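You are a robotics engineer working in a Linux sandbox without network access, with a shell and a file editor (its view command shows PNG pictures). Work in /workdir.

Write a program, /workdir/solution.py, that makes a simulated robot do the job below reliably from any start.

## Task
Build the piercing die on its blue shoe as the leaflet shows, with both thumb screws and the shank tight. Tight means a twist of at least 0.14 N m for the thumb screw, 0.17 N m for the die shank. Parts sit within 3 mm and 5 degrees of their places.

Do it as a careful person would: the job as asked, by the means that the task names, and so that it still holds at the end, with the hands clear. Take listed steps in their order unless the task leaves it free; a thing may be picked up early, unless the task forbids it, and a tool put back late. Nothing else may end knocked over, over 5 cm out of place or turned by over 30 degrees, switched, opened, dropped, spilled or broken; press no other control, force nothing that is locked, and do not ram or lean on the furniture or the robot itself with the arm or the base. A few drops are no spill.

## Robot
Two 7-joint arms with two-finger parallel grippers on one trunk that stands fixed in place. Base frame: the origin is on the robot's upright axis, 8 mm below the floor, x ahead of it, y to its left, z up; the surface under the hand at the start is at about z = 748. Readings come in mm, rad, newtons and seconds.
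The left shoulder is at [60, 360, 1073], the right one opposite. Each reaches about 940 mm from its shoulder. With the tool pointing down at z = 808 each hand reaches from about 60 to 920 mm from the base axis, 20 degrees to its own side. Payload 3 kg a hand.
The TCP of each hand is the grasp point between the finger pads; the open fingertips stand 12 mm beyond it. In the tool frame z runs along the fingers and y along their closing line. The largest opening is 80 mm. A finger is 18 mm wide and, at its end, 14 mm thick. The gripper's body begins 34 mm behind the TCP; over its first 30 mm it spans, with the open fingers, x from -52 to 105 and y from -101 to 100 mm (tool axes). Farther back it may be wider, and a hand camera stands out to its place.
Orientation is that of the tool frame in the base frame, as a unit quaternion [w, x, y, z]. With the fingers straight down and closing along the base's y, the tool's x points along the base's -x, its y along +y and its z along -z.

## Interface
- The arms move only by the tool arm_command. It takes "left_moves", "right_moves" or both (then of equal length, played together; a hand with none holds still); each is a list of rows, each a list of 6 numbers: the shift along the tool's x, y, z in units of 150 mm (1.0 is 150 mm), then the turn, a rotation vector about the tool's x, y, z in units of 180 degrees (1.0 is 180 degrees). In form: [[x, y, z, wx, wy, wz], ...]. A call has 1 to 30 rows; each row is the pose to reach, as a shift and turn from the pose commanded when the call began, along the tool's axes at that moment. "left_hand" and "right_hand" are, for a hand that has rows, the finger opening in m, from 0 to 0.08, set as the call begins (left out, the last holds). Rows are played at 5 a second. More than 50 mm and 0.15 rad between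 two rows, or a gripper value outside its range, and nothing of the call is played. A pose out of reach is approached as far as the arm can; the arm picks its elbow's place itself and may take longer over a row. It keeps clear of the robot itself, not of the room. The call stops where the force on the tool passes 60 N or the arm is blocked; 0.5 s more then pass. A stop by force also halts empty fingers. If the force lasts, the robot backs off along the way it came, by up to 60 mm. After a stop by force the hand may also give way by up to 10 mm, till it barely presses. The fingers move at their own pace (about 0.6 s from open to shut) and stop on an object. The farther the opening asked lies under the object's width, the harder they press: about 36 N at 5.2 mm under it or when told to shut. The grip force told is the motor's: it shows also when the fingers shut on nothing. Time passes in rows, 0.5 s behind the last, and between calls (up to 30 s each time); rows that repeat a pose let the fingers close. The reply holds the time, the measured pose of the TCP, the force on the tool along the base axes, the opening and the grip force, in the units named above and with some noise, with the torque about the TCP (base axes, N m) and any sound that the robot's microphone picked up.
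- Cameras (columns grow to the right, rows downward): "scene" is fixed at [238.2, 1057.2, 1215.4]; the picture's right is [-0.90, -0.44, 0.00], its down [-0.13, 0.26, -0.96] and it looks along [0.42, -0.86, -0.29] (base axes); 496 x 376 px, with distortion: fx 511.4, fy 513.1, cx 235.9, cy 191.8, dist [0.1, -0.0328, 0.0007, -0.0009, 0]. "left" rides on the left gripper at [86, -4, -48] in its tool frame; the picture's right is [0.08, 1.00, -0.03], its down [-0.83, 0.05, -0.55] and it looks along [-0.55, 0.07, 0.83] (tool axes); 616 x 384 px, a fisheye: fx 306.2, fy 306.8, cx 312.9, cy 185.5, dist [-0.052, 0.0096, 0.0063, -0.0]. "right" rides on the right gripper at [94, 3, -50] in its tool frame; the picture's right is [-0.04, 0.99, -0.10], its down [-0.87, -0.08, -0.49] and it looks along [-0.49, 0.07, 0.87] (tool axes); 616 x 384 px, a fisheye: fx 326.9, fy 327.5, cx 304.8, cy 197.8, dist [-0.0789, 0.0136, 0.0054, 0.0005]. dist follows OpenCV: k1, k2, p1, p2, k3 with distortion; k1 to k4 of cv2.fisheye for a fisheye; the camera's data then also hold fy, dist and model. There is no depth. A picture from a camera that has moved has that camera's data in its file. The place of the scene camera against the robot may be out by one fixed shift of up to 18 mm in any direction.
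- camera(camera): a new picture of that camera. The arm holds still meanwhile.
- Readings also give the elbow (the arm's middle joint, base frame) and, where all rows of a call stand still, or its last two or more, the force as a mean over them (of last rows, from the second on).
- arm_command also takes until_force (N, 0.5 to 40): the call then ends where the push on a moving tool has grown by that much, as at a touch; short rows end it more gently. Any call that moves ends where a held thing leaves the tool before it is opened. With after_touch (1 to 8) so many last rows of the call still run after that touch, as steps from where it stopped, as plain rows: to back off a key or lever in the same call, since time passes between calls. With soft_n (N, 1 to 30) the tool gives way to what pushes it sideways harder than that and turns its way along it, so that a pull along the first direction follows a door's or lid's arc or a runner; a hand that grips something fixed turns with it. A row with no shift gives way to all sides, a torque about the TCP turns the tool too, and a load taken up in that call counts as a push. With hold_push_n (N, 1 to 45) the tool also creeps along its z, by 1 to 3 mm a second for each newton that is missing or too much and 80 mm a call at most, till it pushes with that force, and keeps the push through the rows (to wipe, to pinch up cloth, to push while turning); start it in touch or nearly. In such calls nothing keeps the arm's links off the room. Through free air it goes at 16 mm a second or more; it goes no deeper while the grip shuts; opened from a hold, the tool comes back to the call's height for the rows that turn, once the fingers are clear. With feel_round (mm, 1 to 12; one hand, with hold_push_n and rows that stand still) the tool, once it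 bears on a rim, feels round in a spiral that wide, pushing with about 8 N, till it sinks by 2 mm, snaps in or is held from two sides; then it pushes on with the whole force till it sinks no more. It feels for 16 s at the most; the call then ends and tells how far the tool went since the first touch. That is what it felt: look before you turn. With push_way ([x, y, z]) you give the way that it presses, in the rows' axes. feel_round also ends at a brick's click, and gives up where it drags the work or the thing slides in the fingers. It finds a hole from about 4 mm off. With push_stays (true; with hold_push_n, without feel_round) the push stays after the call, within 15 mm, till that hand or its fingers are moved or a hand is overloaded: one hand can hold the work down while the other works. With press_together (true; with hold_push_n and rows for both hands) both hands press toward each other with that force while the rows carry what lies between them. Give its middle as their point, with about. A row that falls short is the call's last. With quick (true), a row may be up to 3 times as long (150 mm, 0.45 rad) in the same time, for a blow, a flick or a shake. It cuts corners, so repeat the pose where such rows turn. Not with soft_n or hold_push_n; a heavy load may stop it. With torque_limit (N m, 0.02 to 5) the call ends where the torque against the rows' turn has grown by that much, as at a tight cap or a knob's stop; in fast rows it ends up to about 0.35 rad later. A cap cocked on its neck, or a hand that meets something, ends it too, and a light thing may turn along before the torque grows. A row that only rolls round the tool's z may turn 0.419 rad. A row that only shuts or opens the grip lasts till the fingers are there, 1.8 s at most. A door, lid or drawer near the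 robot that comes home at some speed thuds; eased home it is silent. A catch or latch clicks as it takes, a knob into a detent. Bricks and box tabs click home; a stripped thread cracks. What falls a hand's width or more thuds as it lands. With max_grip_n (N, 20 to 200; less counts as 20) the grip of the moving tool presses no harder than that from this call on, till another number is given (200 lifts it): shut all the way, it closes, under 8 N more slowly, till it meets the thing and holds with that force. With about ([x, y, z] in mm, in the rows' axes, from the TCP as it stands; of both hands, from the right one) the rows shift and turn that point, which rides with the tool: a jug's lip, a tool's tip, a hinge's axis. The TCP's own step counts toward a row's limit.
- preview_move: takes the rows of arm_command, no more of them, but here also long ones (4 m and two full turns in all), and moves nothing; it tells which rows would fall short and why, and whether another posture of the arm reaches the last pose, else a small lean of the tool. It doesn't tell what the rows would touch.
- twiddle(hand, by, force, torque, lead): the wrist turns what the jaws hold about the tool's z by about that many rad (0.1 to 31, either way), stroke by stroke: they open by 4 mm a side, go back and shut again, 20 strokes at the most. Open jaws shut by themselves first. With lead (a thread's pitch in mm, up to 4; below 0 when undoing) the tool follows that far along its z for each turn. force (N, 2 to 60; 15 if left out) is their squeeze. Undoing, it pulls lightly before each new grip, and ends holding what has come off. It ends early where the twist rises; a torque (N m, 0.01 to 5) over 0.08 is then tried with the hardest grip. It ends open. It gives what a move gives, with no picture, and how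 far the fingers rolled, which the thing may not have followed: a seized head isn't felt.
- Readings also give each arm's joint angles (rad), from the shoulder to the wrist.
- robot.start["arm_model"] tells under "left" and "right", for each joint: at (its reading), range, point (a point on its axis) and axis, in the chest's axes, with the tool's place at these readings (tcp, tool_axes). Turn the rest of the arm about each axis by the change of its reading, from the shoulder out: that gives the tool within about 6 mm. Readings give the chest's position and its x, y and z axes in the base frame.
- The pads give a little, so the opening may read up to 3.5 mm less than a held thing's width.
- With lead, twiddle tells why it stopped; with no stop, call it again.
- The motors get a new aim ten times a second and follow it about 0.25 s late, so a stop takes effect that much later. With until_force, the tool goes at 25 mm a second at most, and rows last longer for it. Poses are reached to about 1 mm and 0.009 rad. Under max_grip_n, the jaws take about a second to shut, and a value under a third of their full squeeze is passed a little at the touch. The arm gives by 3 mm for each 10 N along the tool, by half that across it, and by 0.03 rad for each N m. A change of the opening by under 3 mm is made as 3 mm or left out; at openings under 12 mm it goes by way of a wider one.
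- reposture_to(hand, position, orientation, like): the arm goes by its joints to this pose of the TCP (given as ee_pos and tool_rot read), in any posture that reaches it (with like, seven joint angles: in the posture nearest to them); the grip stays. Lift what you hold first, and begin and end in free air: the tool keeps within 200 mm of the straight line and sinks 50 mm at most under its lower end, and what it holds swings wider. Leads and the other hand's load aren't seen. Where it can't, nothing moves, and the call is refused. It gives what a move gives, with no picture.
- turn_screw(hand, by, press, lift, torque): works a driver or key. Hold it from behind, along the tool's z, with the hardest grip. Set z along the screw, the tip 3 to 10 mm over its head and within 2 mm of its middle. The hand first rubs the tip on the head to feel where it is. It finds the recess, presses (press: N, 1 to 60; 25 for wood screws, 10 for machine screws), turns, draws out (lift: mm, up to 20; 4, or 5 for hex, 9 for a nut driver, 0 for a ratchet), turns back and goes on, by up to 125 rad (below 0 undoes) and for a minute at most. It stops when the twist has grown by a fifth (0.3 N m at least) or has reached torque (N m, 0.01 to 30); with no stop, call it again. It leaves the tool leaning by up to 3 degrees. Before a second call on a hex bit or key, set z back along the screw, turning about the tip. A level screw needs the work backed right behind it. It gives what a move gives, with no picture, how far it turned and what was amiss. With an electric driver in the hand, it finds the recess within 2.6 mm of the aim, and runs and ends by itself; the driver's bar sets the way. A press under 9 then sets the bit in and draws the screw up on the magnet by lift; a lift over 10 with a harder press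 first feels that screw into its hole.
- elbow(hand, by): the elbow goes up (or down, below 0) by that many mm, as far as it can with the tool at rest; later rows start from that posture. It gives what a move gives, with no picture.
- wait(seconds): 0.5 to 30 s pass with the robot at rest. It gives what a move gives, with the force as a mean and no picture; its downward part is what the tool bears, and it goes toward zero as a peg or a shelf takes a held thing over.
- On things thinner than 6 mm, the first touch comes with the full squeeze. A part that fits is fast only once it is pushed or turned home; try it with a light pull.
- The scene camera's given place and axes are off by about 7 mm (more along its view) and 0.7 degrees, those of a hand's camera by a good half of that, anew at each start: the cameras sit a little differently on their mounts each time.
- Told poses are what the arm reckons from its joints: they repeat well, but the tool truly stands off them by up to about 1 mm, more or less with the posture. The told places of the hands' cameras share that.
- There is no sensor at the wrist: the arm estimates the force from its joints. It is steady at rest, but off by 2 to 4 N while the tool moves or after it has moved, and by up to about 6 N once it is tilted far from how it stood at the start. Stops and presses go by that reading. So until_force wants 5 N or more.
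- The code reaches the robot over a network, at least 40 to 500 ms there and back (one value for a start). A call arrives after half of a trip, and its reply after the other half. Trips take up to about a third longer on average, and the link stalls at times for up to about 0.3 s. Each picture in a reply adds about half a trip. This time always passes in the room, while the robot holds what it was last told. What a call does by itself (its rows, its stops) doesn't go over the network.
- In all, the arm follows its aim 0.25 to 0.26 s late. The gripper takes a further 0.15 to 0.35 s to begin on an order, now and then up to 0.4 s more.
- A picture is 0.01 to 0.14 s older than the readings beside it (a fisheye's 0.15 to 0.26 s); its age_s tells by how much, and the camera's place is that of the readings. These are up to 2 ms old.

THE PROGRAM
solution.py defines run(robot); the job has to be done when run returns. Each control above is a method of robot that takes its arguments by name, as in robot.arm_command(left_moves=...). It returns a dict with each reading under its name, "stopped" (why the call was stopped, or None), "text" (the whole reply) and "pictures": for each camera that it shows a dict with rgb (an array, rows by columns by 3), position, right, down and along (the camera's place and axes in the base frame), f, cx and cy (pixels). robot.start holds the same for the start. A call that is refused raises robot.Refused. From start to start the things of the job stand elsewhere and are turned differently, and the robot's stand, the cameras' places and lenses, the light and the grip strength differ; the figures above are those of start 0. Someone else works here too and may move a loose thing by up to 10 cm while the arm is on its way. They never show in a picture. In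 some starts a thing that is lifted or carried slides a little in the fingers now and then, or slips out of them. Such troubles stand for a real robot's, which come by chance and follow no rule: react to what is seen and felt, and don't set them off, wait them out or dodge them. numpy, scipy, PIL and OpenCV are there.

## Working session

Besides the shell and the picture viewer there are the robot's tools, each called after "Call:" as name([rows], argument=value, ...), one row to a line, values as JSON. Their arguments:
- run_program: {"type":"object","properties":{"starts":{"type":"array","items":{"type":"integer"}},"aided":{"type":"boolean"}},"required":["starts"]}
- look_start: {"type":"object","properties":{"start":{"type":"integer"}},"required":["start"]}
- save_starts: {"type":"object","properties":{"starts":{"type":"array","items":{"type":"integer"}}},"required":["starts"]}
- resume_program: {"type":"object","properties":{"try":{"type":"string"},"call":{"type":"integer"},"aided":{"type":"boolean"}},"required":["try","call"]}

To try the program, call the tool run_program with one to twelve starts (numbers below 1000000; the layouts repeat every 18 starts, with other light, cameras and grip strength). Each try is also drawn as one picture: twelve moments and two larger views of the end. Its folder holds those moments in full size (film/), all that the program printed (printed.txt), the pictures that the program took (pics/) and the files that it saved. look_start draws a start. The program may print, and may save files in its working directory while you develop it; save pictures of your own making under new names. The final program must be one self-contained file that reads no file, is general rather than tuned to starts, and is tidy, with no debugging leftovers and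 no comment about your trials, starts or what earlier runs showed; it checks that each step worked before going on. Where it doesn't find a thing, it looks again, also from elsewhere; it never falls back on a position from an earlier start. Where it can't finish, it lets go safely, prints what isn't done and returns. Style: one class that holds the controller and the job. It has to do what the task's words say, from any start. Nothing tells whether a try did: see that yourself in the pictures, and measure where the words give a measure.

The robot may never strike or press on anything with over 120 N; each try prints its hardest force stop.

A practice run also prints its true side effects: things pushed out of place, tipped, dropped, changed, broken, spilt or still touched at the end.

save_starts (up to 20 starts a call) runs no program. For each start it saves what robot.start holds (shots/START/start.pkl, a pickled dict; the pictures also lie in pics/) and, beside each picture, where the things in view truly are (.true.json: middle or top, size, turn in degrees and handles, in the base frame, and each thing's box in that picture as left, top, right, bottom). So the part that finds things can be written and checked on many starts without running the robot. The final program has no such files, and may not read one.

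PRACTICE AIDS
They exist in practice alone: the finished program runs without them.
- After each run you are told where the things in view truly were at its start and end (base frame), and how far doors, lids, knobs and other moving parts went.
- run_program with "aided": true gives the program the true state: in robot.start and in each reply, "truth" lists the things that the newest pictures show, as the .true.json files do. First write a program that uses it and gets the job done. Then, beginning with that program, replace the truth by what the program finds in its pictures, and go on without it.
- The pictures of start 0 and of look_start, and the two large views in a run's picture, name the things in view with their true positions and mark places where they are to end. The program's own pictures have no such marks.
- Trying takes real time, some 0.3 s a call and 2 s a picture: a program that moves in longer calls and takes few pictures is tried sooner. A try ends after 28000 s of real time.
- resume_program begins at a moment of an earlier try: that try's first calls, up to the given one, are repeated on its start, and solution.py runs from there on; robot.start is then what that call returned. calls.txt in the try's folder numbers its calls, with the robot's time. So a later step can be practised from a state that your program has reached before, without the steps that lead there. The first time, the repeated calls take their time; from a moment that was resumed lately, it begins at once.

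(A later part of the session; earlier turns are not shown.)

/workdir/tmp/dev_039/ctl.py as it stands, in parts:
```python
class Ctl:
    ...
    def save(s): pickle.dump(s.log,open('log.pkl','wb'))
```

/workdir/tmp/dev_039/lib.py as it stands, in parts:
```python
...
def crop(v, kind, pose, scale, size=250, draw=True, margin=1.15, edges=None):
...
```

View /workdir/runs/039_start1038/film.png

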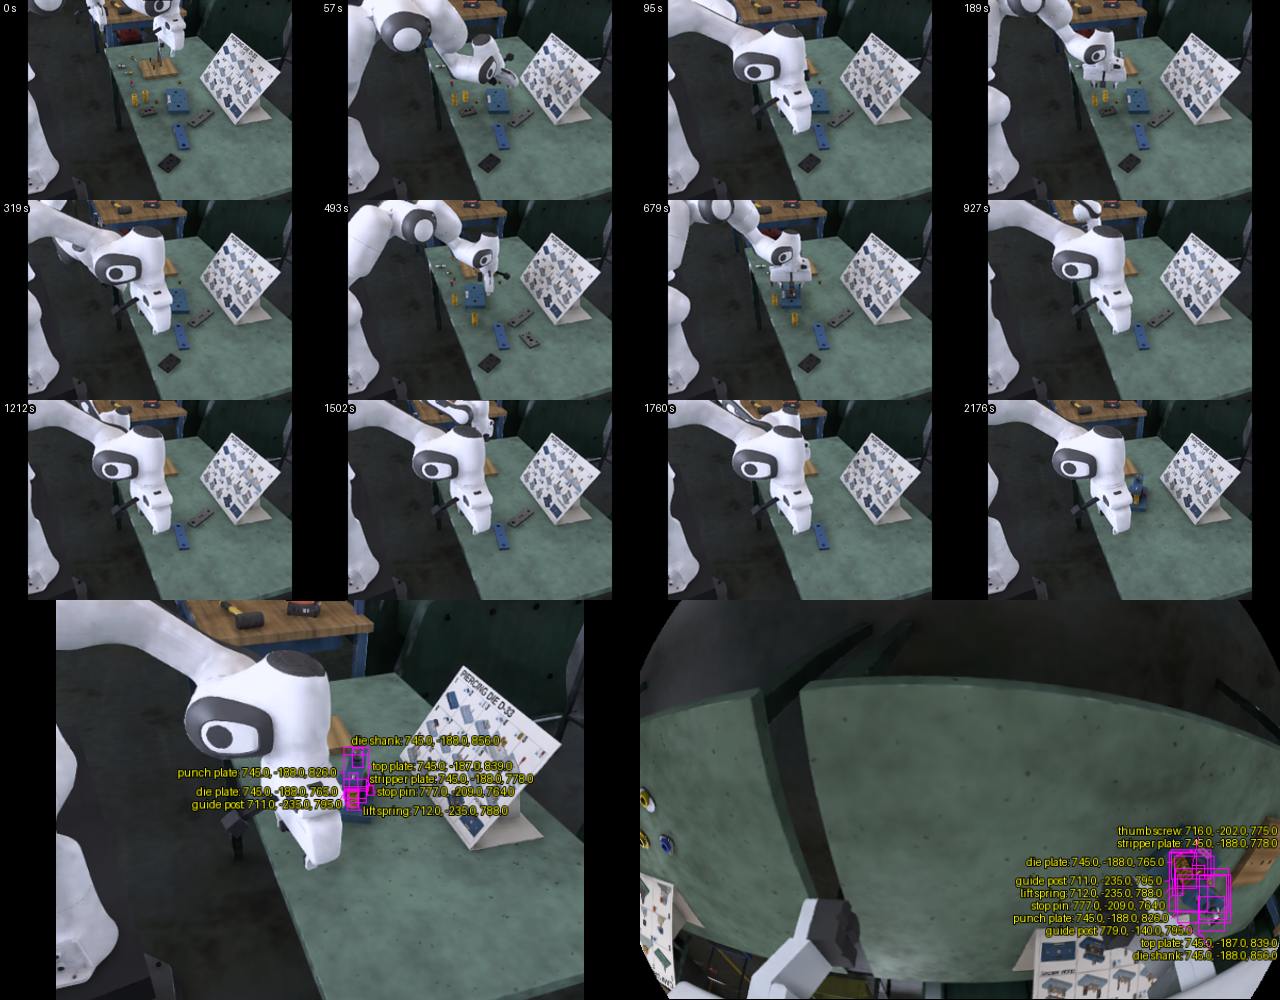

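Call:
run_program(starts=[1044,1045,1046,1047,1048,1049,1050,1051,1052])

```text
start 1044: the program ran to its end; ended at 2515 s after 1111 calls; force stops 0; side effects: none; picture: runs/040_start1044/film.png
truly, at the start (base frame, mm): dowel pin middle [738.0, 199.0, 772.0], turned -171.0 degrees; guide post middle [806.0, 316.0, 809.0], turned 147.0 degrees; dowel pin middle [746.0, 244.0, 772.0], turned -152.0 degrees; guide post middle [798.0, 264.0, 809.0], turned -67.0 degrees; die plate middle [765.0, -383.0, 756.0], turned 19.0 degrees; die button middle [591.0, 262.0, 756.0], turned 75.0 degrees; die button middle [659.0, -210.0, 756.0], turned 114.0 degrees; stripper plate middle [680.0, -314.0, 753.0], turned -49.0 degrees; lift spring middle [662.0, -137.0, 779.0], turned 36.0 degrees; lift spring middle [633.0, 19.0, 779.0], turned 92.0 degrees; punch plate middle [807.0, -238.0, 755.0], turned -106.0 degrees; headed punch middle [753.0, 289.0, 774.0], turned -10.0 degrees; headed punch middle [760.0, 333.0, 774.0], turned -140.0 degrees; top plate middle [920.0, -243.0, 754.0], turned -133.0 degrees; stop pin middle [698.0, 68.0, 766.0], turned -39.0 degrees; thumb screw middle [645.0, 90.0, 758.0], turned 150.0 degrees
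truly, at the end (base frame, mm): dowel pin middle [806.0, 20.0, 779.0], turned 169.0 degrees; guide post middle [812.0, 53.0, 809.0], turned 119.0 degrees; guide post middle [848.0, -57.0, 809.0], turned -85.0 degrees; die plate middle [830.0, -2.0, 779.0], turned 108.0 degrees; stripper plate middle [830.0, -2.0, 792.0], turned -72.0 degrees; lift spring middle [848.0, -57.0, 802.0], turned 37.0 degrees; lift spring middle [811.0, 53.0, 802.0], turned 92.0 degrees; punch plate middle [830.0, -2.0, 840.0], turned -71.0 degrees; headed punch middle [827.0, 7.0, 824.0], turned -33.0 degrees; headed punch middle [832.0, -11.0, 824.0], turned -162.0 degrees; top plate middle [830.0, -2.0, 852.0], turned -71.0 degrees; thumb screw middle [824.0, -33.0, 789.0], turned 118.0 degrees; thumb screw middle [836.0, 29.0, 789.0], turned -118.0 degrees; die shank middle [830.0, -2.0, 869.0], turned -167.0 degrees
At 353 s: the screw is no longer where it was; trying again.
The die is built, with both thumb screws and the shank tight.

start 1045: the program ran to its end; ended at 1778 s after 813 calls; force stops 0; side effects: none; picture: runs/040_start1045/film.png
truly, at the start (base frame, mm): dowel pin middle [693.0, 12.0, 753.0], turned 164.0 degrees; guide post middle [747.0, 32.0, 789.0], turned 11.0 degrees; dowel pin middle [681.0, -30.0, 753.0], turned -98.0 degrees; guide post middle [733.0, -17.0, 789.0], turned 0.0 degrees; die plate middle [850.0, -179.0, 738.0], turned 147.0 degrees; die button middle [628.0, 136.0, 738.0], turned 67.0 degrees; die button middle [634.0, -167.0, 738.0], turned -4.0 degrees; stripper plate middle [586.0, -283.0, 735.0], turned 47.0 degrees; lift spring middle [671.0, -387.0, 760.0], turned -88.0 degrees; lift spring middle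 [822.0, -297.0, 760.0], turned -89.0 degrees; punch plate middle [791.0, -408.0, 737.0], turned 61.0 degrees; headed punch middle [705.0, 54.0, 755.0], turned -94.0 degrees; headed punch middle [668.0, -72.0, 755.0], turned 7.0 degrees; top plate middle [586.0, -547.0, 736.0], turned -127.0 degrees; stop pin middle [602.0, 120.0, 748.0], turned 174.0 degrees; thumb screw middle [501.0, -271.0, 740.0], turned 48.0 degrees
truly, at the end (base frame, mm): dowel pin middle [732.0, -270.0, 760.0], turned 152.0 degrees; guide post middle [718.0, -299.0, 789.0], turned -10.0 degrees; dowel pin middle [701.0, -217.0, 760.0], turned -118.0 degrees; guide post middle [715.0, -188.0, 789.0], turned -9.0 degrees; die plate middle [716.0, -244.0, 760.0], turned 92.0 degrees; die button middle [717.0, -253.0, 760.0], turned -54.0 degrees; stripper plate middle [717.0, -244.0, 772.0], turned 92.0 degrees; lift spring middle [718.0, -299.0, 782.0], turned -78.0 degrees; lift spring middle [716.0, -188.0, 782.0], turned -79.0 degrees; punch plate middle [717.0, -243.0, 818.0], turned 92.0 degrees; headed punch middle [717.0, -252.0, 803.0], turned -116.0 degrees; headed punch middle [716.0, -235.0, 803.0], turned -8.0 degrees; top plate middle [717.0, -244.0, 830.0], turned -88.0 degrees; stop pin middle [753.0, -243.0, 759.0], turned 96.0 degrees; thumb screw middle [703.0, -271.0, 770.0], turned 64.0 degrees; thumb screw middle [731.0, -216.0, 770.0], turned 67.0 degrees
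The die is built, with both thumb screws and the shank tight.

start 1046: the program ran to its end; ended at 2205 s after 1012 calls; force stops 0; side effects: none; picture: runs/040_start1046/film.png
truly, at the start (base frame, mm): dowel pin middle [637.0, 388.0, 765.0], turned -166.0 degrees; guide post middle [685.0, 384.0, 802.0], turned 88.0 degrees; dowel pin middle [643.0, 344.0, 765.0], turned -133.0 degrees; guide post middle [692.0, 333.0, 802.0], turned 129.0 degrees; die plate middle [635.0, 105.0, 750.0], turned -150.0 degrees; die button middle [566.0, 37.0, 750.0], turned -37.0 degrees; die button middle [844.0, 113.0, 750.0], turned -160.0 degrees; stripper plate middle [631.0, -174.0, 748.0], turned 27.0 degrees; lift spring middle [775.0, -229.0, 772.0], turned 148.0 degrees; lift spring middle [730.0, -302.0, 772.0], turned -172.0 degrees; punch plate middle [847.0, -113.0, 749.0], turned 109.0 degrees; headed punch middle [648.0, 300.0, 768.0], turned -102.0 degrees; headed punch middle [654.0, 256.0, 768.0], turned 123.0 degrees; top plate middle [735.0, -119.0, 748.0], turned 117.0 degrees; stop pin middle [847.0, 255.0, 760.0], turned -57.0 degrees; thumb screw middle [609.0, 173.0, 753.0], turned -167.0 degrees
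truly, at the end (base frame, mm): guide post middle [734.0, 133.0, 802.0], turned 66.0 degrees; dowel pin middle [725.0, 102.0, 773.0], turned -136.0 degrees; guide post middle [753.0, 22.0, 802.0], turned 110.0 degrees; die plate middle [744.0, 78.0, 772.0], turned -80.0 degrees; stripper plate middle [744.0, 78.0, 785.0], turned 100.0 degrees; lift spring middle [754.0, 21.0, 795.0], turned 167.0 degrees; lift spring middle [733.0, 133.0, 795.0], turned -138.0 degrees; punch plate middle [743.0, 78.0, 832.0], turned 99.0 degrees; headed punch middle [745.0, 69.0, 817.0], turned -115.0 degrees; headed punch middle [742.0, 87.0, 817.0], turned 119.0 degrees; top plate middle [744.0, 77.0, 844.0], turned 99.0 degrees; thumb screw middle [734.0, 48.0, 783.0], turned -17.0 degrees; thumb screw middle [754.0, 107.0, 783.0], turned -138.0 degrees; die shank middle [743.0, 78.0, 860.0], turned -14.0 degrees; drilled pin board middle [673.0, 326.0, 754.0], turned -83.0 degrees
At 497 s: the button is no longer where it was; trying again.
At 1374 s: the punch plate is still in the way; trying again.
The die is built, with both thumb screws and the shank tight.

start 1047: the program ran to its end; ended at 2122 s after 1112 calls; force stops 0; side effects: none; picture: runs/040_start1047/film.png
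truly, at the start (base frame, mm): dowel pin middle [724.0, 238.0, 773.0], turned 41.0 degrees; guide post middle [768.0, 219.0, 809.0], turned 32.0 degrees; dowel pin middle [715.0, 195.0, 773.0], turned 64.0 degrees; guide post middle [757.0, 168.0, 809.0], turned -56.0 degrees; die plate middle [626.0, -261.0, 757.0], turned -125.0 degrees; die button middle [597.0, 51.0, 757.0], turned -37.0 degrees; die button middle [712.0, -232.0, 757.0], turned -109.0 degrees; stripper plate middle [478.0, -424.0, 755.0], turned -99.0 degrees; lift spring middle [572.0, -21.0, 780.0], turned -81.0 degrees; lift spring middle [655.0, -45.0, 780.0], turned 48.0 degrees; punch plate middle [750.0, -373.0, 756.0], turned 75.0 degrees; headed punch middle [705.0, 151.0, 775.0], turned -174.0 degrees; headed punch middle [696.0, 108.0, 775.0], turned -88.0 degrees; top plate middle [591.0, -477.0, 755.0], turned 103.0 degrees; stop pin middle [538.0, -139.0, 767.0], turned -93.0 degrees; thumb screw middle [658.0, -148.0, 760.0], turned -132.0 degrees
truly, at the end (base frame, mm): guide post middle [798.0, -214.0, 809.0], turned -9.0 degrees; guide post middle [794.0, -101.0, 809.0], turned -78.0 degrees; die plate middle [796.0, -158.0, 780.0], turned -88.0 degrees; stripper plate middle [797.0, -158.0, 792.0], turned -88.0 degrees; lift spring middle [794.0, -102.0, 802.0], turned -84.0 degrees; lift spring middle [797.0, -214.0, 802.0], turned 38.0 degrees; punch plate middle [796.0, -158.0, 839.0], turned 92.0 degrees; headed punch middle [795.0, -148.0, 824.0], turned 161.0 degrees; top plate middle [796.0, -158.0, 851.0], turned 93.0 degrees; thumb screw middle [782.0, -186.0, 790.0], turned -132.0 degrees; thumb screw middle [810.0, -130.0, 790.0], turned -81.0 degrees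; die shank middle [796.0, -158.0, 868.0], turned -18.0 degrees
At 842 s: the stripper is no longer where it was; trying again.
The die is built, with both thumb screws and the shank tight.

start 1048: the program ran to its end; ended at 2531 s after 1056 calls; force stops 0; side effects: none; picture: runs/040_start1048/film.png
truly, at the start (base frame, mm): dowel pin middle [780.0, 324.0, 770.0], turned -110.0 degrees; guide post middle [811.0, 376.0, 807.0], turned -100.0 degrees; dowel pin middle [798.0, 283.0, 770.0], turned 33.0 degrees; guide post middle [831.0, 327.0, 807.0], turned 104.0 degrees; die plate middle [874.0, -353.0, 754.0], turned 55.0 degrees; die button middle [656.0, -120.0, 754.0], turned 134.0 degrees; die button middle [679.0, 274.0, 754.0], turned 0.0 degrees; stripper plate middle [669.0, -425.0, 752.0], turned -112.0 degrees; lift spring middle [757.0, 123.0, 777.0], turned -87.0 degrees; lift spring middle [717.0, -316.0, 777.0], turned -6.0 degrees; punch plate middle [727.0, -159.0, 753.0], turned 98.0 degrees; headed punch middle [763.0, 366.0, 772.0], turned 1.0 degrees; headed punch middle [815.0, 241.0, 772.0], turned -160.0 degrees; top plate middle [862.0, -180.0, 752.0], turned -95.0 degrees; stop pin middle [819.0, -136.0, 765.0], turned 148.0 degrees; thumb screw middle [708.0, 23.0, 757.0], turned 10.0 degrees
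truly, at the end (base frame, mm): guide post middle [912.0, -19.0, 807.0], turned -136.0 degrees; guide post middle [853.0, 80.0, 807.0], turned 87.0 degrees; die plate middle [882.0, 31.0, 777.0], turned 122.0 degrees; stripper plate middle [882.0, 31.0, 790.0], turned -58.0 degrees; lift spring middle [912.0, -19.0, 800.0], turned -101.0 degrees; lift spring middle [853.0, 80.0, 800.0], turned 22.0 degrees; punch plate middle [883.0, 31.0, 838.0], turned 121.0 degrees; headed punch middle [878.0, 39.0, 822.0], turned -30.0 degrees; headed punch middle [888.0, 23.0, 822.0], turned 178.0 degrees; top plate middle [883.0, 31.0, 850.0], turned -59.0 degrees; stop pin middle [914.0, 51.0, 776.0], turned 132.0 degrees; thumb screw middle [884.0, -1.0, 788.0], turned -90.0 degrees; thumb screw middle [881.0, 63.0, 788.0], turned -41.0 degrees; die shank middle [883.0, 31.0, 867.0], turned -75.0 degrees
At 1572 s: the top plate is still in the way; trying again.
The die is built, with both thumb screws and the shank tight.

start 1049: the program ran to its end; ended at 2213 s after 1060 calls; force stops 0; side effects: none; picture: runs/040_start1049/film.png
truly, at the start (base frame, mm): dowel pin middle [825.0, 298.0, 764.0], turned -17.0 degrees; guide post middle [870.0, 276.0, 802.0], turned 115.0 degrees; dowel pin middle [802.0, 209.0, 764.0], turned -8.0 degrees; guide post middle [856.0, 224.0, 802.0], turned 176.0 degrees; die plate middle [609.0, -359.0, 748.0], turned 42.0 degrees; die button middle [758.0, 101.0, 748.0], turned -82.0 degrees; die button middle [701.0, 69.0, 748.0], turned -56.0 degrees; stripper plate middle [621.0, -194.0, 745.0], turned -177.0 degrees; lift spring middle [621.0, 28.0, 772.0], turned -170.0 degrees; lift spring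 middle [692.0, -179.0, 772.0], turned 40.0 degrees; punch plate middle [813.0, -275.0, 747.0], turned 108.0 degrees; headed punch middle [813.0, 253.0, 766.0], turned 170.0 degrees; headed punch middle [790.0, 164.0, 766.0], turned -25.0 degrees; top plate middle [715.0, -41.0, 746.0], turned 91.0 degrees; stop pin middle [625.0, -121.0, 759.0], turned -134.0 degrees; thumb screw middle [675.0, 381.0, 751.0], turned 98.0 degrees
truly, at the end (base frame, mm): guide post middle [827.0, -65.0, 802.0], turned 87.0 degrees; guide post middle [871.0, 44.0, 802.0], turned 169.0 degrees; die plate middle [850.0, -10.0, 771.0], turned 68.0 degrees; stripper plate middle [849.0, -10.0, 785.0], turned -112.0 degrees; lift spring middle [870.0, 45.0, 795.0], turned -154.0 degrees; lift spring middle [827.0, -65.0, 795.0], turned 54.0 degrees; punch plate middle [849.0, -11.0, 833.0], turned 68.0 degrees; top plate middle [849.0, -11.0, 846.0], turned 68.0 degrees; stop pin middle [885.0, -24.0, 771.0], turned -56.0 degrees; thumb screw middle [875.0, 10.0, 782.0], turned -93.0 degrees; thumb screw middle [824.0, -31.0, 782.0], turned -6.0 degrees; die shank middle [849.0, -11.0, 863.0], turned -87.0 degrees
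The die is built, with both thumb screws and the shank tight.

start 1050: the program ran to its end; ended at 2185 s after 1044 calls; force stops 0; side effects: none; picture: runs/040_start1050/film.png
truly, at the start (base frame, mm): dowel pin middle [645.0, 462.0, 769.0], turned 171.0 degrees; guide post middle [694.0, 452.0, 806.0], turned 60.0 degrees; dowel pin middle [646.0, 323.0, 769.0], turned 75.0 degrees; guide post middle [695.0, 398.0, 806.0], turned 93.0 degrees; die plate middle [672.0, 108.0, 752.0], turned 92.0 degrees; die button middle [487.0, 510.0, 752.0], turned 82.0 degrees; die button middle [641.0, -39.0, 752.0], turned 143.0 degrees; stripper plate middle [692.0, -126.0, 750.0], turned 55.0 degrees; lift spring middle [612.0, 49.0, 776.0], turned -26.0 degrees; lift spring middle [521.0, 279.0, 776.0], turned 4.0 degrees; punch plate middle [853.0, -87.0, 751.0], turned -101.0 degrees; headed punch middle [646.0, 369.0, 771.0], turned 76.0 degrees; headed punch middle [645.0, 415.0, 771.0], turned -102.0 degrees; top plate middle [821.0, -249.0, 750.0], turned 14.0 degrees; stop pin middle [565.0, 236.0, 763.0], turned -1.0 degrees; thumb screw middle [830.0, 338.0, 755.0], turned -93.0 degrees
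truly, at the end (base frame, mm): dowel pin middle [814.0, 88.0, 777.0], turned 150.0 degrees; guide post middle [797.0, 57.0, 806.0], turned 16.0 degrees; guide post middle [798.0, 175.0, 806.0], turned 78.0 degrees; die plate middle [798.0, 116.0, 776.0], turned 89.0 degrees; stripper plate middle [798.0, 116.0, 789.0], turned 90.0 degrees; lift spring middle [798.0, 175.0, 800.0], turned -15.0 degrees; lift spring middle [797.0, 56.0, 800.0], turned -18.0 degrees; punch plate middle [798.0, 116.0, 838.0], turned 90.0 degrees; headed punch middle [798.0, 107.0, 822.0], turned 55.0 degrees; headed punch middle [798.0, 125.0, 822.0], turned -132.0 degrees; top plate middle [798.0, 116.0, 851.0], turned 90.0 degrees; stop pin middle [836.0, 116.0, 775.0], turned 58.0 degrees; thumb screw middle [814.0, 144.0, 787.0], turned -95.0 degrees; thumb screw middle [782.0, 88.0, 787.0], turned -61.0 degrees; die shank middle [798.0, 116.0, 868.0], turned 111.0 degrees; drilled pin board middle [675.0, 393.0, 756.0], turned -89.0 degrees
At 1771 s: the top plate slipped out of the fingers; trying again.
The die is built, with both thumb screws and the shank tight.

start 1051: the program ran to its end; ended at 2460 s after 1194 calls; force stops 1, the hardest at 60 N; side effects: none; picture: runs/040_start1051/film.png
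truly, at the start (base frame, mm): dowel pin middle [733.0, 287.0, 756.0], turned 121.0 degrees; guide post middle [782.0, 292.0, 792.0], turned -47.0 degrees; dowel pin middle [760.0, 201.0, 756.0], turned -173.0 degrees; guide post middle [797.0, 242.0, 792.0], turned 77.0 degrees; die plate middle [596.0, -363.0, 740.0], turned -124.0 degrees; die button middle [625.0, 225.0, 740.0], turned -44.0 degrees; die button middle [643.0, -166.0, 740.0], turned 128.0 degrees; stripper plate middle [651.0, -13.0, 738.0], turned -60.0 degrees; lift spring middle [569.0, -288.0, 763.0], turned 18.0 degrees; lift spring middle [581.0, -146.0, 763.0], turned 168.0 degrees; punch plate middle [849.0, -302.0, 739.0], turned 93.0 degrees; headed punch middle [773.0, 159.0, 758.0], turned 22.0 degrees; headed punch middle [747.0, 244.0, 758.0], turned -102.0 degrees; top plate middle [730.0, -329.0, 738.0], turned -51.0 degrees; stop pin middle [610.0, -88.0, 751.0], turned -53.0 degrees; thumb screw middle [563.0, 292.0, 743.0], turned 48.0 degrees
truly, at the end (base frame, mm): dowel pin middle [851.0, -29.0, 764.0], turned 101.0 degrees; guide post middle [781.0, 21.0, 792.0], turned -61.0 degrees; guide post middle [861.0, -61.0, 792.0], turned -12.0 degrees; die plate middle [821.0, -20.0, 763.0], turned -46.0 degrees; stripper plate middle [821.0, -20.0, 776.0], turned -45.0 degrees; lift spring middle [860.0, -62.0, 786.0], turned 44.0 degrees; lift spring middle [782.0, 20.0, 786.0], turned 173.0 degrees; punch plate middle [821.0, -20.0, 823.0], turned 134.0 degrees; headed punch middle [814.0, -13.0, 808.0], turned 10.0 degrees; headed punch middle [827.0, -26.0, 808.0], turned -125.0 degrees; top plate middle [821.0, -20.0, 835.0], turned -46.0 degrees; stop pin middle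 [847.0, 6.0, 762.0], turned -58.0 degrees; thumb screw middle [812.0, 10.0, 773.0], turned 88.0 degrees; thumb screw middle [829.0, -50.0, 773.0], turned 171.0 degrees; die shank middle [821.0, -20.0, 852.0], turned 38.0 degrees
The die is built, with both thumb screws and the shank tight.

start 1052: the program ran to its end; ended at 2119 s after 1090 calls; force stops 2, the hardest at 60 N; side effects: none; picture: runs/040_start1052/film.png
truly, at the start (base frame, mm): dowel pin middle [764.0, 272.0, 765.0], turned -94.0 degrees; guide post middle [800.0, 407.0, 804.0], turned 4.0 degrees; dowel pin middle [749.0, 412.0, 765.0], turned -104.0 degrees; guide post middle [806.0, 353.0, 804.0], turned 159.0 degrees; die plate middle [699.0, -208.0, 749.0], turned 123.0 degrees; die button middle [548.0, 77.0, 749.0], turned 46.0 degrees; die button middle [743.0, -89.0, 749.0], turned -144.0 degrees; stripper plate middle [602.0, -356.0, 746.0], turned 95.0 degrees; lift spring middle [825.0, -101.0, 773.0], turned 85.0 degrees; lift spring middle [559.0, 282.0, 773.0], turned 78.0 degrees; punch plate middle [623.0, -27.0, 748.0], turned 97.0 degrees; headed punch middle [754.0, 365.0, 768.0], turned -161.0 degrees; headed punch middle [759.0, 318.0, 768.0], turned 151.0 degrees; top plate middle [875.0, -194.0, 747.0], turned 160.0 degrees; stop pin middle [596.0, 130.0, 760.0], turned 3.0 degrees; thumb screw middle [672.0, 116.0, 752.0], turned 30.0 degrees
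truly, at the end (base frame, mm): guide post middle [778.0, 52.0, 804.0], turned -37.0 degrees; guide post middle [841.0, 154.0, 804.0], turned 136.0 degrees; die plate middle [810.0, 103.0, 773.0], turned 58.0 degrees; stripper plate middle [810.0, 103.0, 786.0], turned 58.0 degrees; lift spring middle [777.0, 53.0, 797.0], turned 90.0 degrees; lift spring middle [842.0, 153.0, 797.0], turned 63.0 degrees; punch plate middle [810.0, 103.0, 836.0], turned 58.0 degrees; top plate middle [809.0, 103.0, 849.0], turned -122.0 degrees; stop pin middle [843.0, 82.0, 772.0], turned 45.0 degrees; thumb screw middle [781.0, 87.0, 784.0], turned -179.0 degrees; die shank middle [810.0, 103.0, 866.0], turned 41.0 degrees
At 174 s: the punch plate slipped out of the fingers; trying again.
At 202 s: the punch plate slipped out of the fingers; trying again.
The die is built, with both thumb screws and the shank tight.
```

```bash
cd /workdir && ls runs/040_start1052 && head -5 runs/040_start1052/calls.txt && grep -n -i twiddle runs/040_start1052/calls.txt | cut -c1-400 && grep -n "twiddle" solution.py
```

```text
calls.txt
film
film.png
pics
printed.txt
solution.py
1 1.3 s arm_command
2 1.4 s preview_move
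3 4.5 s arm_command
4 4.6 s preview_move
5 6.6 s arm_command
570:570 920.5 s twiddle
572:572 984.9 s twiddle
574:574 1021.5 s twiddle
576:576 1035.7 s twiddle
652:652 1217.2 s twiddle
654:654 1281.7 s twiddle
656:656 1317.4 s twiddle
658:658 1331.2 s twiddle
1015:1015 1944.2 s twiddle
1017:1017 1982.2 s twiddle
1019:1019 1996.2 s twiddle
2095:        self.reading = self.robot.twiddle(hand=hand, lead=THREAD_PITCH * self.scale, **options)
```

```bash
cd /workdir && cat tmp/pp.py && python3 - <<'E'
from PIL import Image
import glob
fs=sorted(glob.glob('runs/040_start*/film.png'))
W=Image.new('RGB',(3*640,3*400))
for i,f in enumerate(fs):
    im=Image.open(f).convert('RGB')
    W.paste(im.crop((0,600,640,1000)),((i%3)*640,(i//3)*400))
W.save('tmp/end040.png')
E
ls runs/040_start1052/film | head -30; ls runs/040_start1052/pics | tail -12
```

```text
import sys, cv2, glob, numpy as np
ims=[]
for a in sys.argv[1:]:
    if 'start' in a: d=a; fs=sorted(glob.glob(f'/workdir/runs/{d}/pics/*.png'), key=lambda f:int(f.split('/')[-1].split('_')[0])); continue
    f=next((f for f in fs if int(f.split('/')[-1].split('_')[0])>=int(a)), fs[-1])
    im=cv2.imread(f); im=(255*(im/255.)**0.75).astype('uint8')
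    cv2.putText(im,f.split('/')[-1],(5,20),0,0.6,(0,0,255),2); ims.append(im)
c=3 if len(ims)>4 else 2
while len(ims)%c: ims.append(0*ims[0])
cv2.imwrite('/workdir/tmp/pv.png',np.vstack([np.hstack(ims[i:i+c]) for i in range(0,len(ims),c)]))
00_0s.png
01_62s.png
02_119s.png
03_194s.png
04_302s.png
05_468s.png
06_642s.png
07_847s.png
08_1096s.png
09_1427s.png
10_1756s.png
11_2119s.png
971_right.json
971_right.png
974_right.json
974_right.png
978_right.json
978_right.png
981_right.json
981_right.png
984_right.json
984_right.png
994_right.json
994_right.png
```

View /workdir/tmp/end040.png

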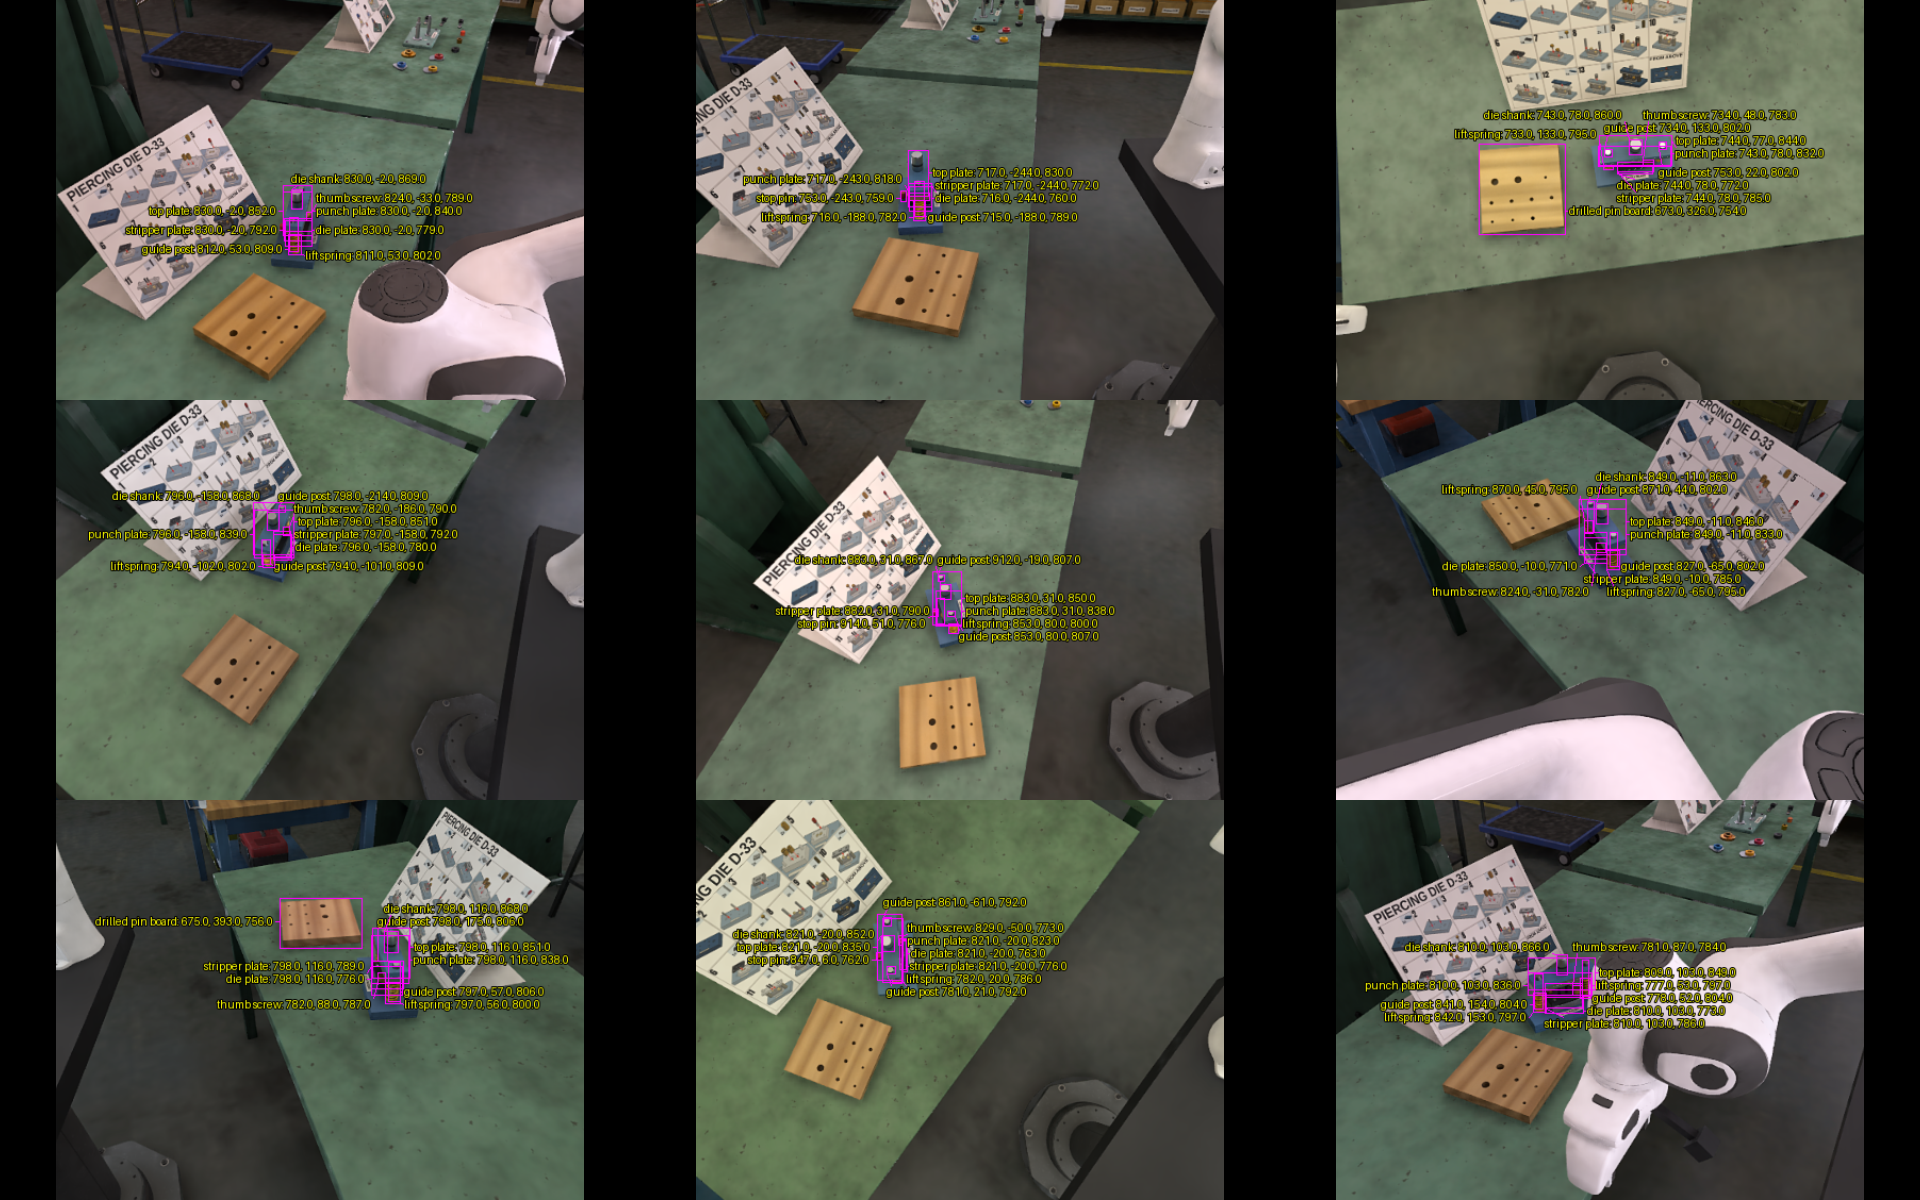

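```bash
cd /workdir && sed -n 2080,2296p solution.py
```

```text
                break
        self.withdraw(hand)
        if proud < -4:
            self.vacate(seat, None)
            raise Failure(f'the {seat.kind} is not felt in its seat')
        if proud > max(6, seat.proud - 1):      # it is jammed, and is best taken out and set in anew
            self.vacate(seat, shifted(seat.part.pose, proud * UP))
        seat.proud = proud
        if proud > 2.5:
            raise Failure(f'the {seat.kind} stands {proud:.0f} mm proud')

    def turn_head(self, hand, seat, **options):
        """Turns a screw's head between the fingers; True where the twist rose."""
        height = seat.part.pose[2, 3] + 5 - self.tool(hand)[2, 3]
        self.shift(hand, height * UP, until_force=10)
        self.reading = self.robot.twiddle(hand=hand, lead=THREAD_PITCH * self.scale, **options)
        self.aim[hand] = self.tool(hand)
        return any(words in (self.reading['stopped'] or '') for words in ('twist', 'too hard'))

    def tighten(self, seat):
        """Runs a screw down lightly, then tightens it by a short turn, which cannot swing the shoe round."""
        part, gap = seat.part, grip_width(seat.kind, self.scale) + PICK_OPENING
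        hand, tool = self.upright_pose(part.pose[:3, 3] + 5 * UP, gap)
        self.view_slab(hand, self.base_of(seat), tool)
        self.reach(hand, frame(tool[:3, :3], part.pose[:3, 3] + 35 * UP))
        self.set_gap(hand, gap)
        self.settle(hand, np.zeros(3), part.pose[:3, 3] + 5 * UP)
        torques = iter(TIGHT[seat.kind] * (1.05 + 0.6 ** np.arange(1, 11)))     # weak fingers slip at the higher ones
        tight = any(self.turn_head(hand, seat, by=31, force=20, torque=0.1)
                    and self.turn_head(hand, seat, by=0.5, force=60, torque=next(torques)) for _ in range(10))
        self.withdraw(hand)
        if not tight:
            raise Failure(f'the {seat.kind} does not get tight')
        seat.proud = 0
        self.view_slab(hand, self.base_of(seat), tool)
        self.check_seat(hand, seat)
        if seat.proud > 2.5:
            raise Failure(f'the {seat.kind} is tight but stands {seat.proud:.0f} mm proud')

    def seen_proud(self, seat, views):
        """How high pictures show a part over its seat, and how well they show it there."""
        part, floor = seat.part, self.base_of(seat).pose[2, 3]
        views = self.bare(views, part.pose[2, 3], [], [part])
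        result = self.fit_upright(views, part.kind, part.pose, floor, seat.short + 10)
        return result.pose[2, 3] - part.pose[2, 3], result.support

    def check_seat(self, hand, seat):
        """Looks whether a part stands in its seat, and how high; it is taken for lost where it does not."""
        part = seat.part
        proud, support = self.seen_proud(seat, [self.picture(hand)])
        if support < 0.65 or proud > max(seat.proud, 0) + 2.5:
            proud, support = self.seen_proud(seat, self.stereo(hand, self.landmarks(part)))
        if support < 0.45:
            self.vacate(seat, None)
            raise Failure(f'the {part.kind} is not in its seat')
        seat.proud = max(seat.proud, proud)

    def top_offset(self, hand, seat):
        """How far the part on top of the die stands beside its place over the shoe."""
        part, base = seat.part, self.base_of(seat)
        views = self.stereo(hand, self.outline(base), (140, 175, 210, 250))
        bare = self.bare(views, part.pose[2, 3], [], [part])
        result = max((self.fit_resting(bare, part.kind, shifted(part.pose, way), base.pose[2, 3], (4, 2, 1, 0.5))
                      for way in circle(5, 6)), key=lambda result: result.support)
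        if result.support > 0.45:
            self.carry_along(part, frame(part.pose[:3, :3], result.pose[:3, 3]))
            if self.measure_slab(self.shoe, views):
                return (result.pose - part.pose)[:3, 3] * (1, 1, 0)
        self.locate(hand, self.shoe)
        raise Failure(f'the {part.kind} is not seen over the shoe')

    def draw_top(self, seat, offset):
        """Grips that part where it stands and draws it to its place."""
        spot = Record(pose=shifted(seat.part.pose, offset), floor=self.base_of(seat).pose[2, 3] + 8)
        plan = self.plan(seat.part, spot, spot)
        if plan is None:
            raise Failure(f'no hand gets at the {seat.kind}')
        hand, top = plan.hand, placed(np.linalg.inv(plan.pick), spot.pose[:3, 3])
        self.reach(hand, shifted(plan.pick, 45 * UP))
        self.set_gap(hand, plan.opening)
        if self.settle(hand, top, spot.pose[:3, 3]):
            self.set_gap(hand, 0)
            self.settle(hand, top, seat.part.pose[:3, 3])
            self.set_gap(hand, plan.opening)
        self.withdraw(hand)

    def straighten(self, seat):
        """The posts have play in the shoe; where they lean, the top is drawn back over it."""
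        hand = self.nearer_hand(seat.part.pose[:3, 3])
        for tolerance in (1.3, 1.6, 2, 2.4):
            offset = self.top_offset(hand, seat)
            if norm(offset) < tolerance:
                return
            self.draw_top(seat, offset)
        raise Failure('the posts keep leaning')

    # ------------------------------------------------------------------------ the job

    def choose_part(self, seat):
        """The handiest part for a seat, and its plan; one that has fallen goes first."""
        parts = self.loose_parts(seat.kind)
        parts = [part for part in parts if part.last is not None and part.floor > self.level + 2] or parts
        options = [(part, self.plan(part, part, self.goal_of(seat))) for part in parts]
        return min(options, key=lambda option: option[1].cost if option[1] else np.inf)

    def fill(self, seat):
        """Brings the handiest part of the right kind to a seat, by way of the bench if need be."""
        goal = self.goal_of(seat)
        for relays in range(4):
            part, plan = self.choose_part(seat)
            stopover = None
            if plan is None or (plan.cost > 3.5 and not relays and not self.in_rack(part)):
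                stopover = self.stopover(part, goal)
            if stopover and (plan is None or stopover.onward < plan.cost - 1):
                self.relay(part, stopover)
            elif plan:
                views = self.view_slab(plan.hand, self.base_of(seat), plan.place)
                self.pick(part, goal, plan)
                return self.insert(plan.hand, seat, views)
            else:
                self.free_up(part)
        raise Failure(f'no grip brings the {seat.kind} to its seat')

    def complete(self, seat):
        if seat.part is None:
            self.fill(seat)
        if seat.kind in TIGHT:
            self.tighten(seat)
        elif seat.proud > 1.2 and seat.kind != 'spring':
            self.press_home(seat)

    def find_lost(self):
        """Searches for the parts whose place is not known: where they were last, then everywhere."""
        def search(points, **wishes):
            for point in points:
                if self.lost_parts():
                    self.search_at(point, **wishes)

        def last_places():
            return [part.last for part in self.lost_parts() if part.last is not None]

        def doubt(is_doubtful):
            known = [(part, part.pose) for part in self.loose_parts() if part.pose is not None and is_doubtful(part)]
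            for part, pose in known:
                part.last, part.pose = pose[:3, 3], None
            search(last_places(), heights=(170, 200, 240, 280))
            return known

        doubt(lambda part: part.missed)
        struck = doubt(lambda part: not self.in_rack(part)
                       and any(norm((part.pose[:3, 3] - place)[:2]) < 70 for place in last_places()))
        for slab in (self.block, self.shoe) if self.lost_parts() else ():
            with suppress(Failure):
                self.locate(self.nearer_hand(slab.pose[:3, 3]), slab)
        for aside, sure in ((70, 0.3), (-70, 0.25), (0, 0.2)):
            if self.lost_parts():
                self.search_bench(self.overview(aside), 0.6, sure)
            search(self.hiding_places() if aside > 0 else ())
            if self.lost_parts():
                self.mirages.clear()
                search(last_places(), sure=sure)
            for part, pose in struck:       # it may lie hidden under what fell on it
                part.pose = pose if part.pose is None else part.pose
        if self.lost_parts():
            raise Failure(f'the {self.lost_parts()[0].kind} is not found')

    def let_go(self):
        """Gets the hands clear of the work and empty."""
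        for hand in HANDS:
            if hand not in self.parked:
                self.withdraw(hand)
            if self.held[hand] is not None:
                self.set_down(hand, self.spot_for(hand))

    def attempt(self, step, *arguments, tries=8):
        """Does a step; after a failure it clears the hands, finds what got lost and starts over."""
        self.eyes = []
        for tried in range(tries):
            self.vain_eyes = list(self.eyes)
            try:
                if tried or any(self.held.values()):
                    self.let_go()
                if step != self.survey:
                    self.find_lost()
                return step(*arguments)
            except Exception as failure:
                if tried == tries - 1:
                    raise
                print(f'At {self.reading["time"]:.0f} s: {failure}; trying again.')

    def run(self):
        done = 0
        try:
            self.attempt(self.survey, tries=3)
            home = self.shoe.pose
            self.attempt(self.bring_shoe_near)
            for seat in self.seats:
                if seat.kind == 'post':
                    with suppress(Failure):
                        self.attempt(self.fetch_from_behind, tries=4)
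                self.attempt(self.complete, seat)
                done += 1
            self.attempt(self.drag, self.shoe, home, 22, False, tries=2)
            self.attempt(self.straighten, self.seats[-1], tries=3)
            print('The die is built, with both thumb screws and the shank tight.')
        except Exception as failure:
            left = ', '.join(seat.kind for seat in self.seats[done:]) or 'setting the die back straight'
            print(f'Stopped: {failure}. Not done: {left}.')
            with suppress(Failure, self.robot.Refused):
                self.let_go()
        for hand in HANDS:
            with suppress(Failure, self.robot.Refused):
                self.park(hand)


def run(robot):
    DieBuilder(robot).run()
```

```bash
cd /workdir && grep -h -i -E "twist|too hard" runs/03[0-8]_start*/printed.txt | cut -c1-330 | sed -E 's/^[0-9. ]+s?//' | sed -E 's/[0-9]+\.[0-9]+ rad/X rad/g' | sort | uniq -c | sort -rn | head -30; ls dev; cat build.sh final.sh
```

```text
base.py
ctl.py
debug.py
lib.py
p1_geometry.py
p2_vision.py
p3_fit.py
p4_arm.py
p5_look.py
p6_survey.py
p7_grip.py
p8_room.py
p9_job.py
sheet.py
t_cling.py
t_cling2.py
t_close.py
t_job.py
t_plumb.py
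t_post.py
t_slip.py
t_survey.py
t_tw.py
#!/bin/sh
# usage: build.sh test_file [run_dir call]
cd /workdir && cat dev/p[1-9]*.py dev/debug.py dev/$1 > solution.py
if [ -n "$2" ]; then python -c "
import base64,zlib,sys
print('RESUME =',base64.b64encode(zlib.compress(open('runs/$2/c/%04d.pkl'%$3,'rb').read())))" >> solution.py; fi
python -m py_compile solution.py && wc -l solution.py
#!/bin/sh
cd /workdir && { cat dev/p[1-9]*.py | grep -v -E '^\s*self\.(note|checkpoint)\(|^        old = slab.pose$'; printf '\n\ndef run(robot):\n    DieBuilder(robot).run()\n'; } > solution.py
python -m py_compile solution.py && wc -l solution.py
```

```bash
cd /workdir && for r in 039_start1038 040_start1049 040_start1052 040_start1047; do echo $r; grep twiddle runs/$r/calls.txt | tr '\n' ';'; echo; ls runs/$r/pics/*.png | sed 's/.*\///' | sort -n | tail -32 | tr '\n' ' '; echo; tail -1 runs/$r/calls.txt; done
```

```text
039_start1038
597 1076.5 s twiddle;599 1150.6 s twiddle;601 1164.5 s twiddle;672 1348.5 s twiddle;674 1411.5 s twiddle;676 1425.4 s twiddle;1013 2032.8 s twiddle;1015 2070.5 s twiddle;1017 2084.3 s twiddle;
968_left.png 971_left.png 974_left.png 982_left.png 990_left.png 1004_right.png 1007_right.png 1010_right.png 1013_right.png 1016_right.png 1025_right.png 1032_right.png 1037_left.png 1040_left.png 1043_left.png 1046_left.png 1049_left.png 1057_left.png 1063_left.png 1066_left.png 1070_left.png 1086_left.png 1089_left.png 1090_left.png 1095_right.png 1098_right.png 1109_right.png 1112_right.png 1123_right.png 1126_right.png 1129_right.png 1132_right.png 
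1070 2176.0 s arm_command
040_start1049
557 1043.3 s twiddle;559 1104.5 s twiddle;561 1118.6 s twiddle;634 1301.1 s twiddle;636 1351.9 s twiddle;638 1366.0 s twiddle;985 2001.7 s twiddle;987 2068.2 s twiddle;989 2082.2 s twiddle;
942_left.png 950_left.png 959_left.png 972_right.png 975_right.png 978_right.png 981_right.png 984_right.png 992_right.png 1002_right.png 1007_left.png 1010_left.png 1015_left.png 1018_left.png 1021_left.png 1029_left.png 1035_left.png 1038_left.png 1041_left.png 1058_left.png 1061_left.png 1062_left.png 1068_right.png 1071_right.png 1082_right.png 1085_right.png 1098_right.png 1101_right.png 1113_right.png 1116_right.png 1119_right.png 1122_right.png 
1060 2212.6 s arm_command
040_start1052
570 920.5 s twiddle;572 984.9 s twiddle;574 1021.5 s twiddle;576 1035.7 s twiddle;652 1217.2 s twiddle;654 1281.7 s twiddle;656 1317.4 s twiddle;658 1331.2 s twiddle;1015 1944.2 s twiddle;1017 1982.2 s twiddle;1019 1996.2 s twiddle;
971_right.png 974_right.png 978_right.png 981_right.png 984_right.png 994_right.png 1005_right.png 1010_left.png 1013_left.png 1016_left.png 1036_right.png 1039_right.png 1042_right.png 1045_right.png 1048_right.png 1057_right.png 1066_right.png 1069_right.png 1072_right.png 1089_right.png 1092_right.png 1093_right.png 1098_left.png 1101_left.png 1114_right.png 1117_right.png 1128_right.png 1131_right.png 1145_left.png 1148_left.png 1151_left.png 1154_left.png 
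1090 2118.7 s arm_command
040_start1047
595 1016.6 s twiddle;597 1075.8 s twiddle;599 1089.5 s twiddle;670 1260.0 s twiddle;672 1327.3 s twiddle;674 1341.2 s twiddle;1027 1939.2 s twiddle;1029 1978.0 s twiddle;1031 1991.6 s twiddle;
999_left.png 1012_right.png 1015_right.png 1018_right.png 1021_right.png 1024_right.png 1033_right.png 1040_right.png 1046_left.png 1049_left.png 1052_left.png 1055_left.png 1058_left.png 1067_left.png 1076_left.png 1079_left.png 1082_left.png 1099_left.png 1102_left.png 1103_left.png 1108_right.png 1111_right.png 1122_right.png 1126_right.png 1137_right.png 1140_right.png 1151_right.png 1154_right.png 1165_right.png 1168_right.png 1171_right.png 1174_right.png 
1112 2121.7 s arm_command
```

```bash
cd /workdir && grep -l -i -E "twist|too hard" runs/*/printed.txt | head -30; grep -h -i -E "twist|too hard" runs/*/printed.txt | cut -c1-420 | tail -24; cat dev/t_tw.py; grep -n "TIGHT =" solution.py
```

```text
def run(robot):
    b = DieBuilder(Spy(robot))
    try:
        b.run()
    except Exception:
        b.note(traceback.format_exc())
    import resource; b.note('MEM', resource.getrusage(0).ru_maxrss // 1000)
LAST = 8
def _tighten(self, seat):
    part, gap = seat.part, grip_width(seat.kind, self.scale) + PICK_OPENING
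    hand, tool = self.upright_pose(part.pose[:3, 3] + 5 * UP, gap)
    self.view_slab(hand, self.base_of(seat), tool)
    def go(h):
        self.reach(hand, frame(tool[:3, :3], part.pose[:3, 3] + 35 * UP))
        self.set_gap(hand, gap)
        self.settle(hand, np.zeros(3), part.pose[:3, 3] + h * UP)
    def up(name):
        self.withdraw(hand); self.note('X', name, self.spy_on(hand, seat))
    def M():
        return np.mean([self.robot.wait(seconds=0.5)[hand + '_moment'][2] for _ in range(6)])
    go(5)
    for _ in range(4):
        if self.turn_head(hand, seat, by=31, force=20, torque=0.1): break
    up('rundown')
    for h, step, lim in ((5, 0.03, 0.22), (5, 0.03, 0.35), (1, 0.03, 0.35), (1, 0.1, 0.45)):
        go(h); self.set_gap(hand, 0); m0 = M(); q = self.reading[hand + '_joint angles'][6]
        self.play(hand, [self.aim[hand] @ frame(spin(a)) for a in np.arange(step, 0.5, step)], torque_limit=lim)
        r = self.reading
        self.note('X roll', h, step, lim, r['stopped'], r[hand + '_joint angles'][6] - q, r[hand + '_gripper_force'], r[hand + '_moment'][2] - m0, M() - m0)
        self.set_gap(hand, gap); up('after')
    go(5); self.turn_head(hand, seat, by=1.5, force=60, torque=0.3); up('twiddle')
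DieBuilder.tighten = _tighten
84:TIGHT = {'screw': 0.14, 'shank': 0.17}     # N m
```

```bash
cd /workdir && python3 tmp/pp.py 039_start1038 968 974 1132 040_start1049 935 942 1122 040_start1052 971 984 1154
```

```text
(no output)
```

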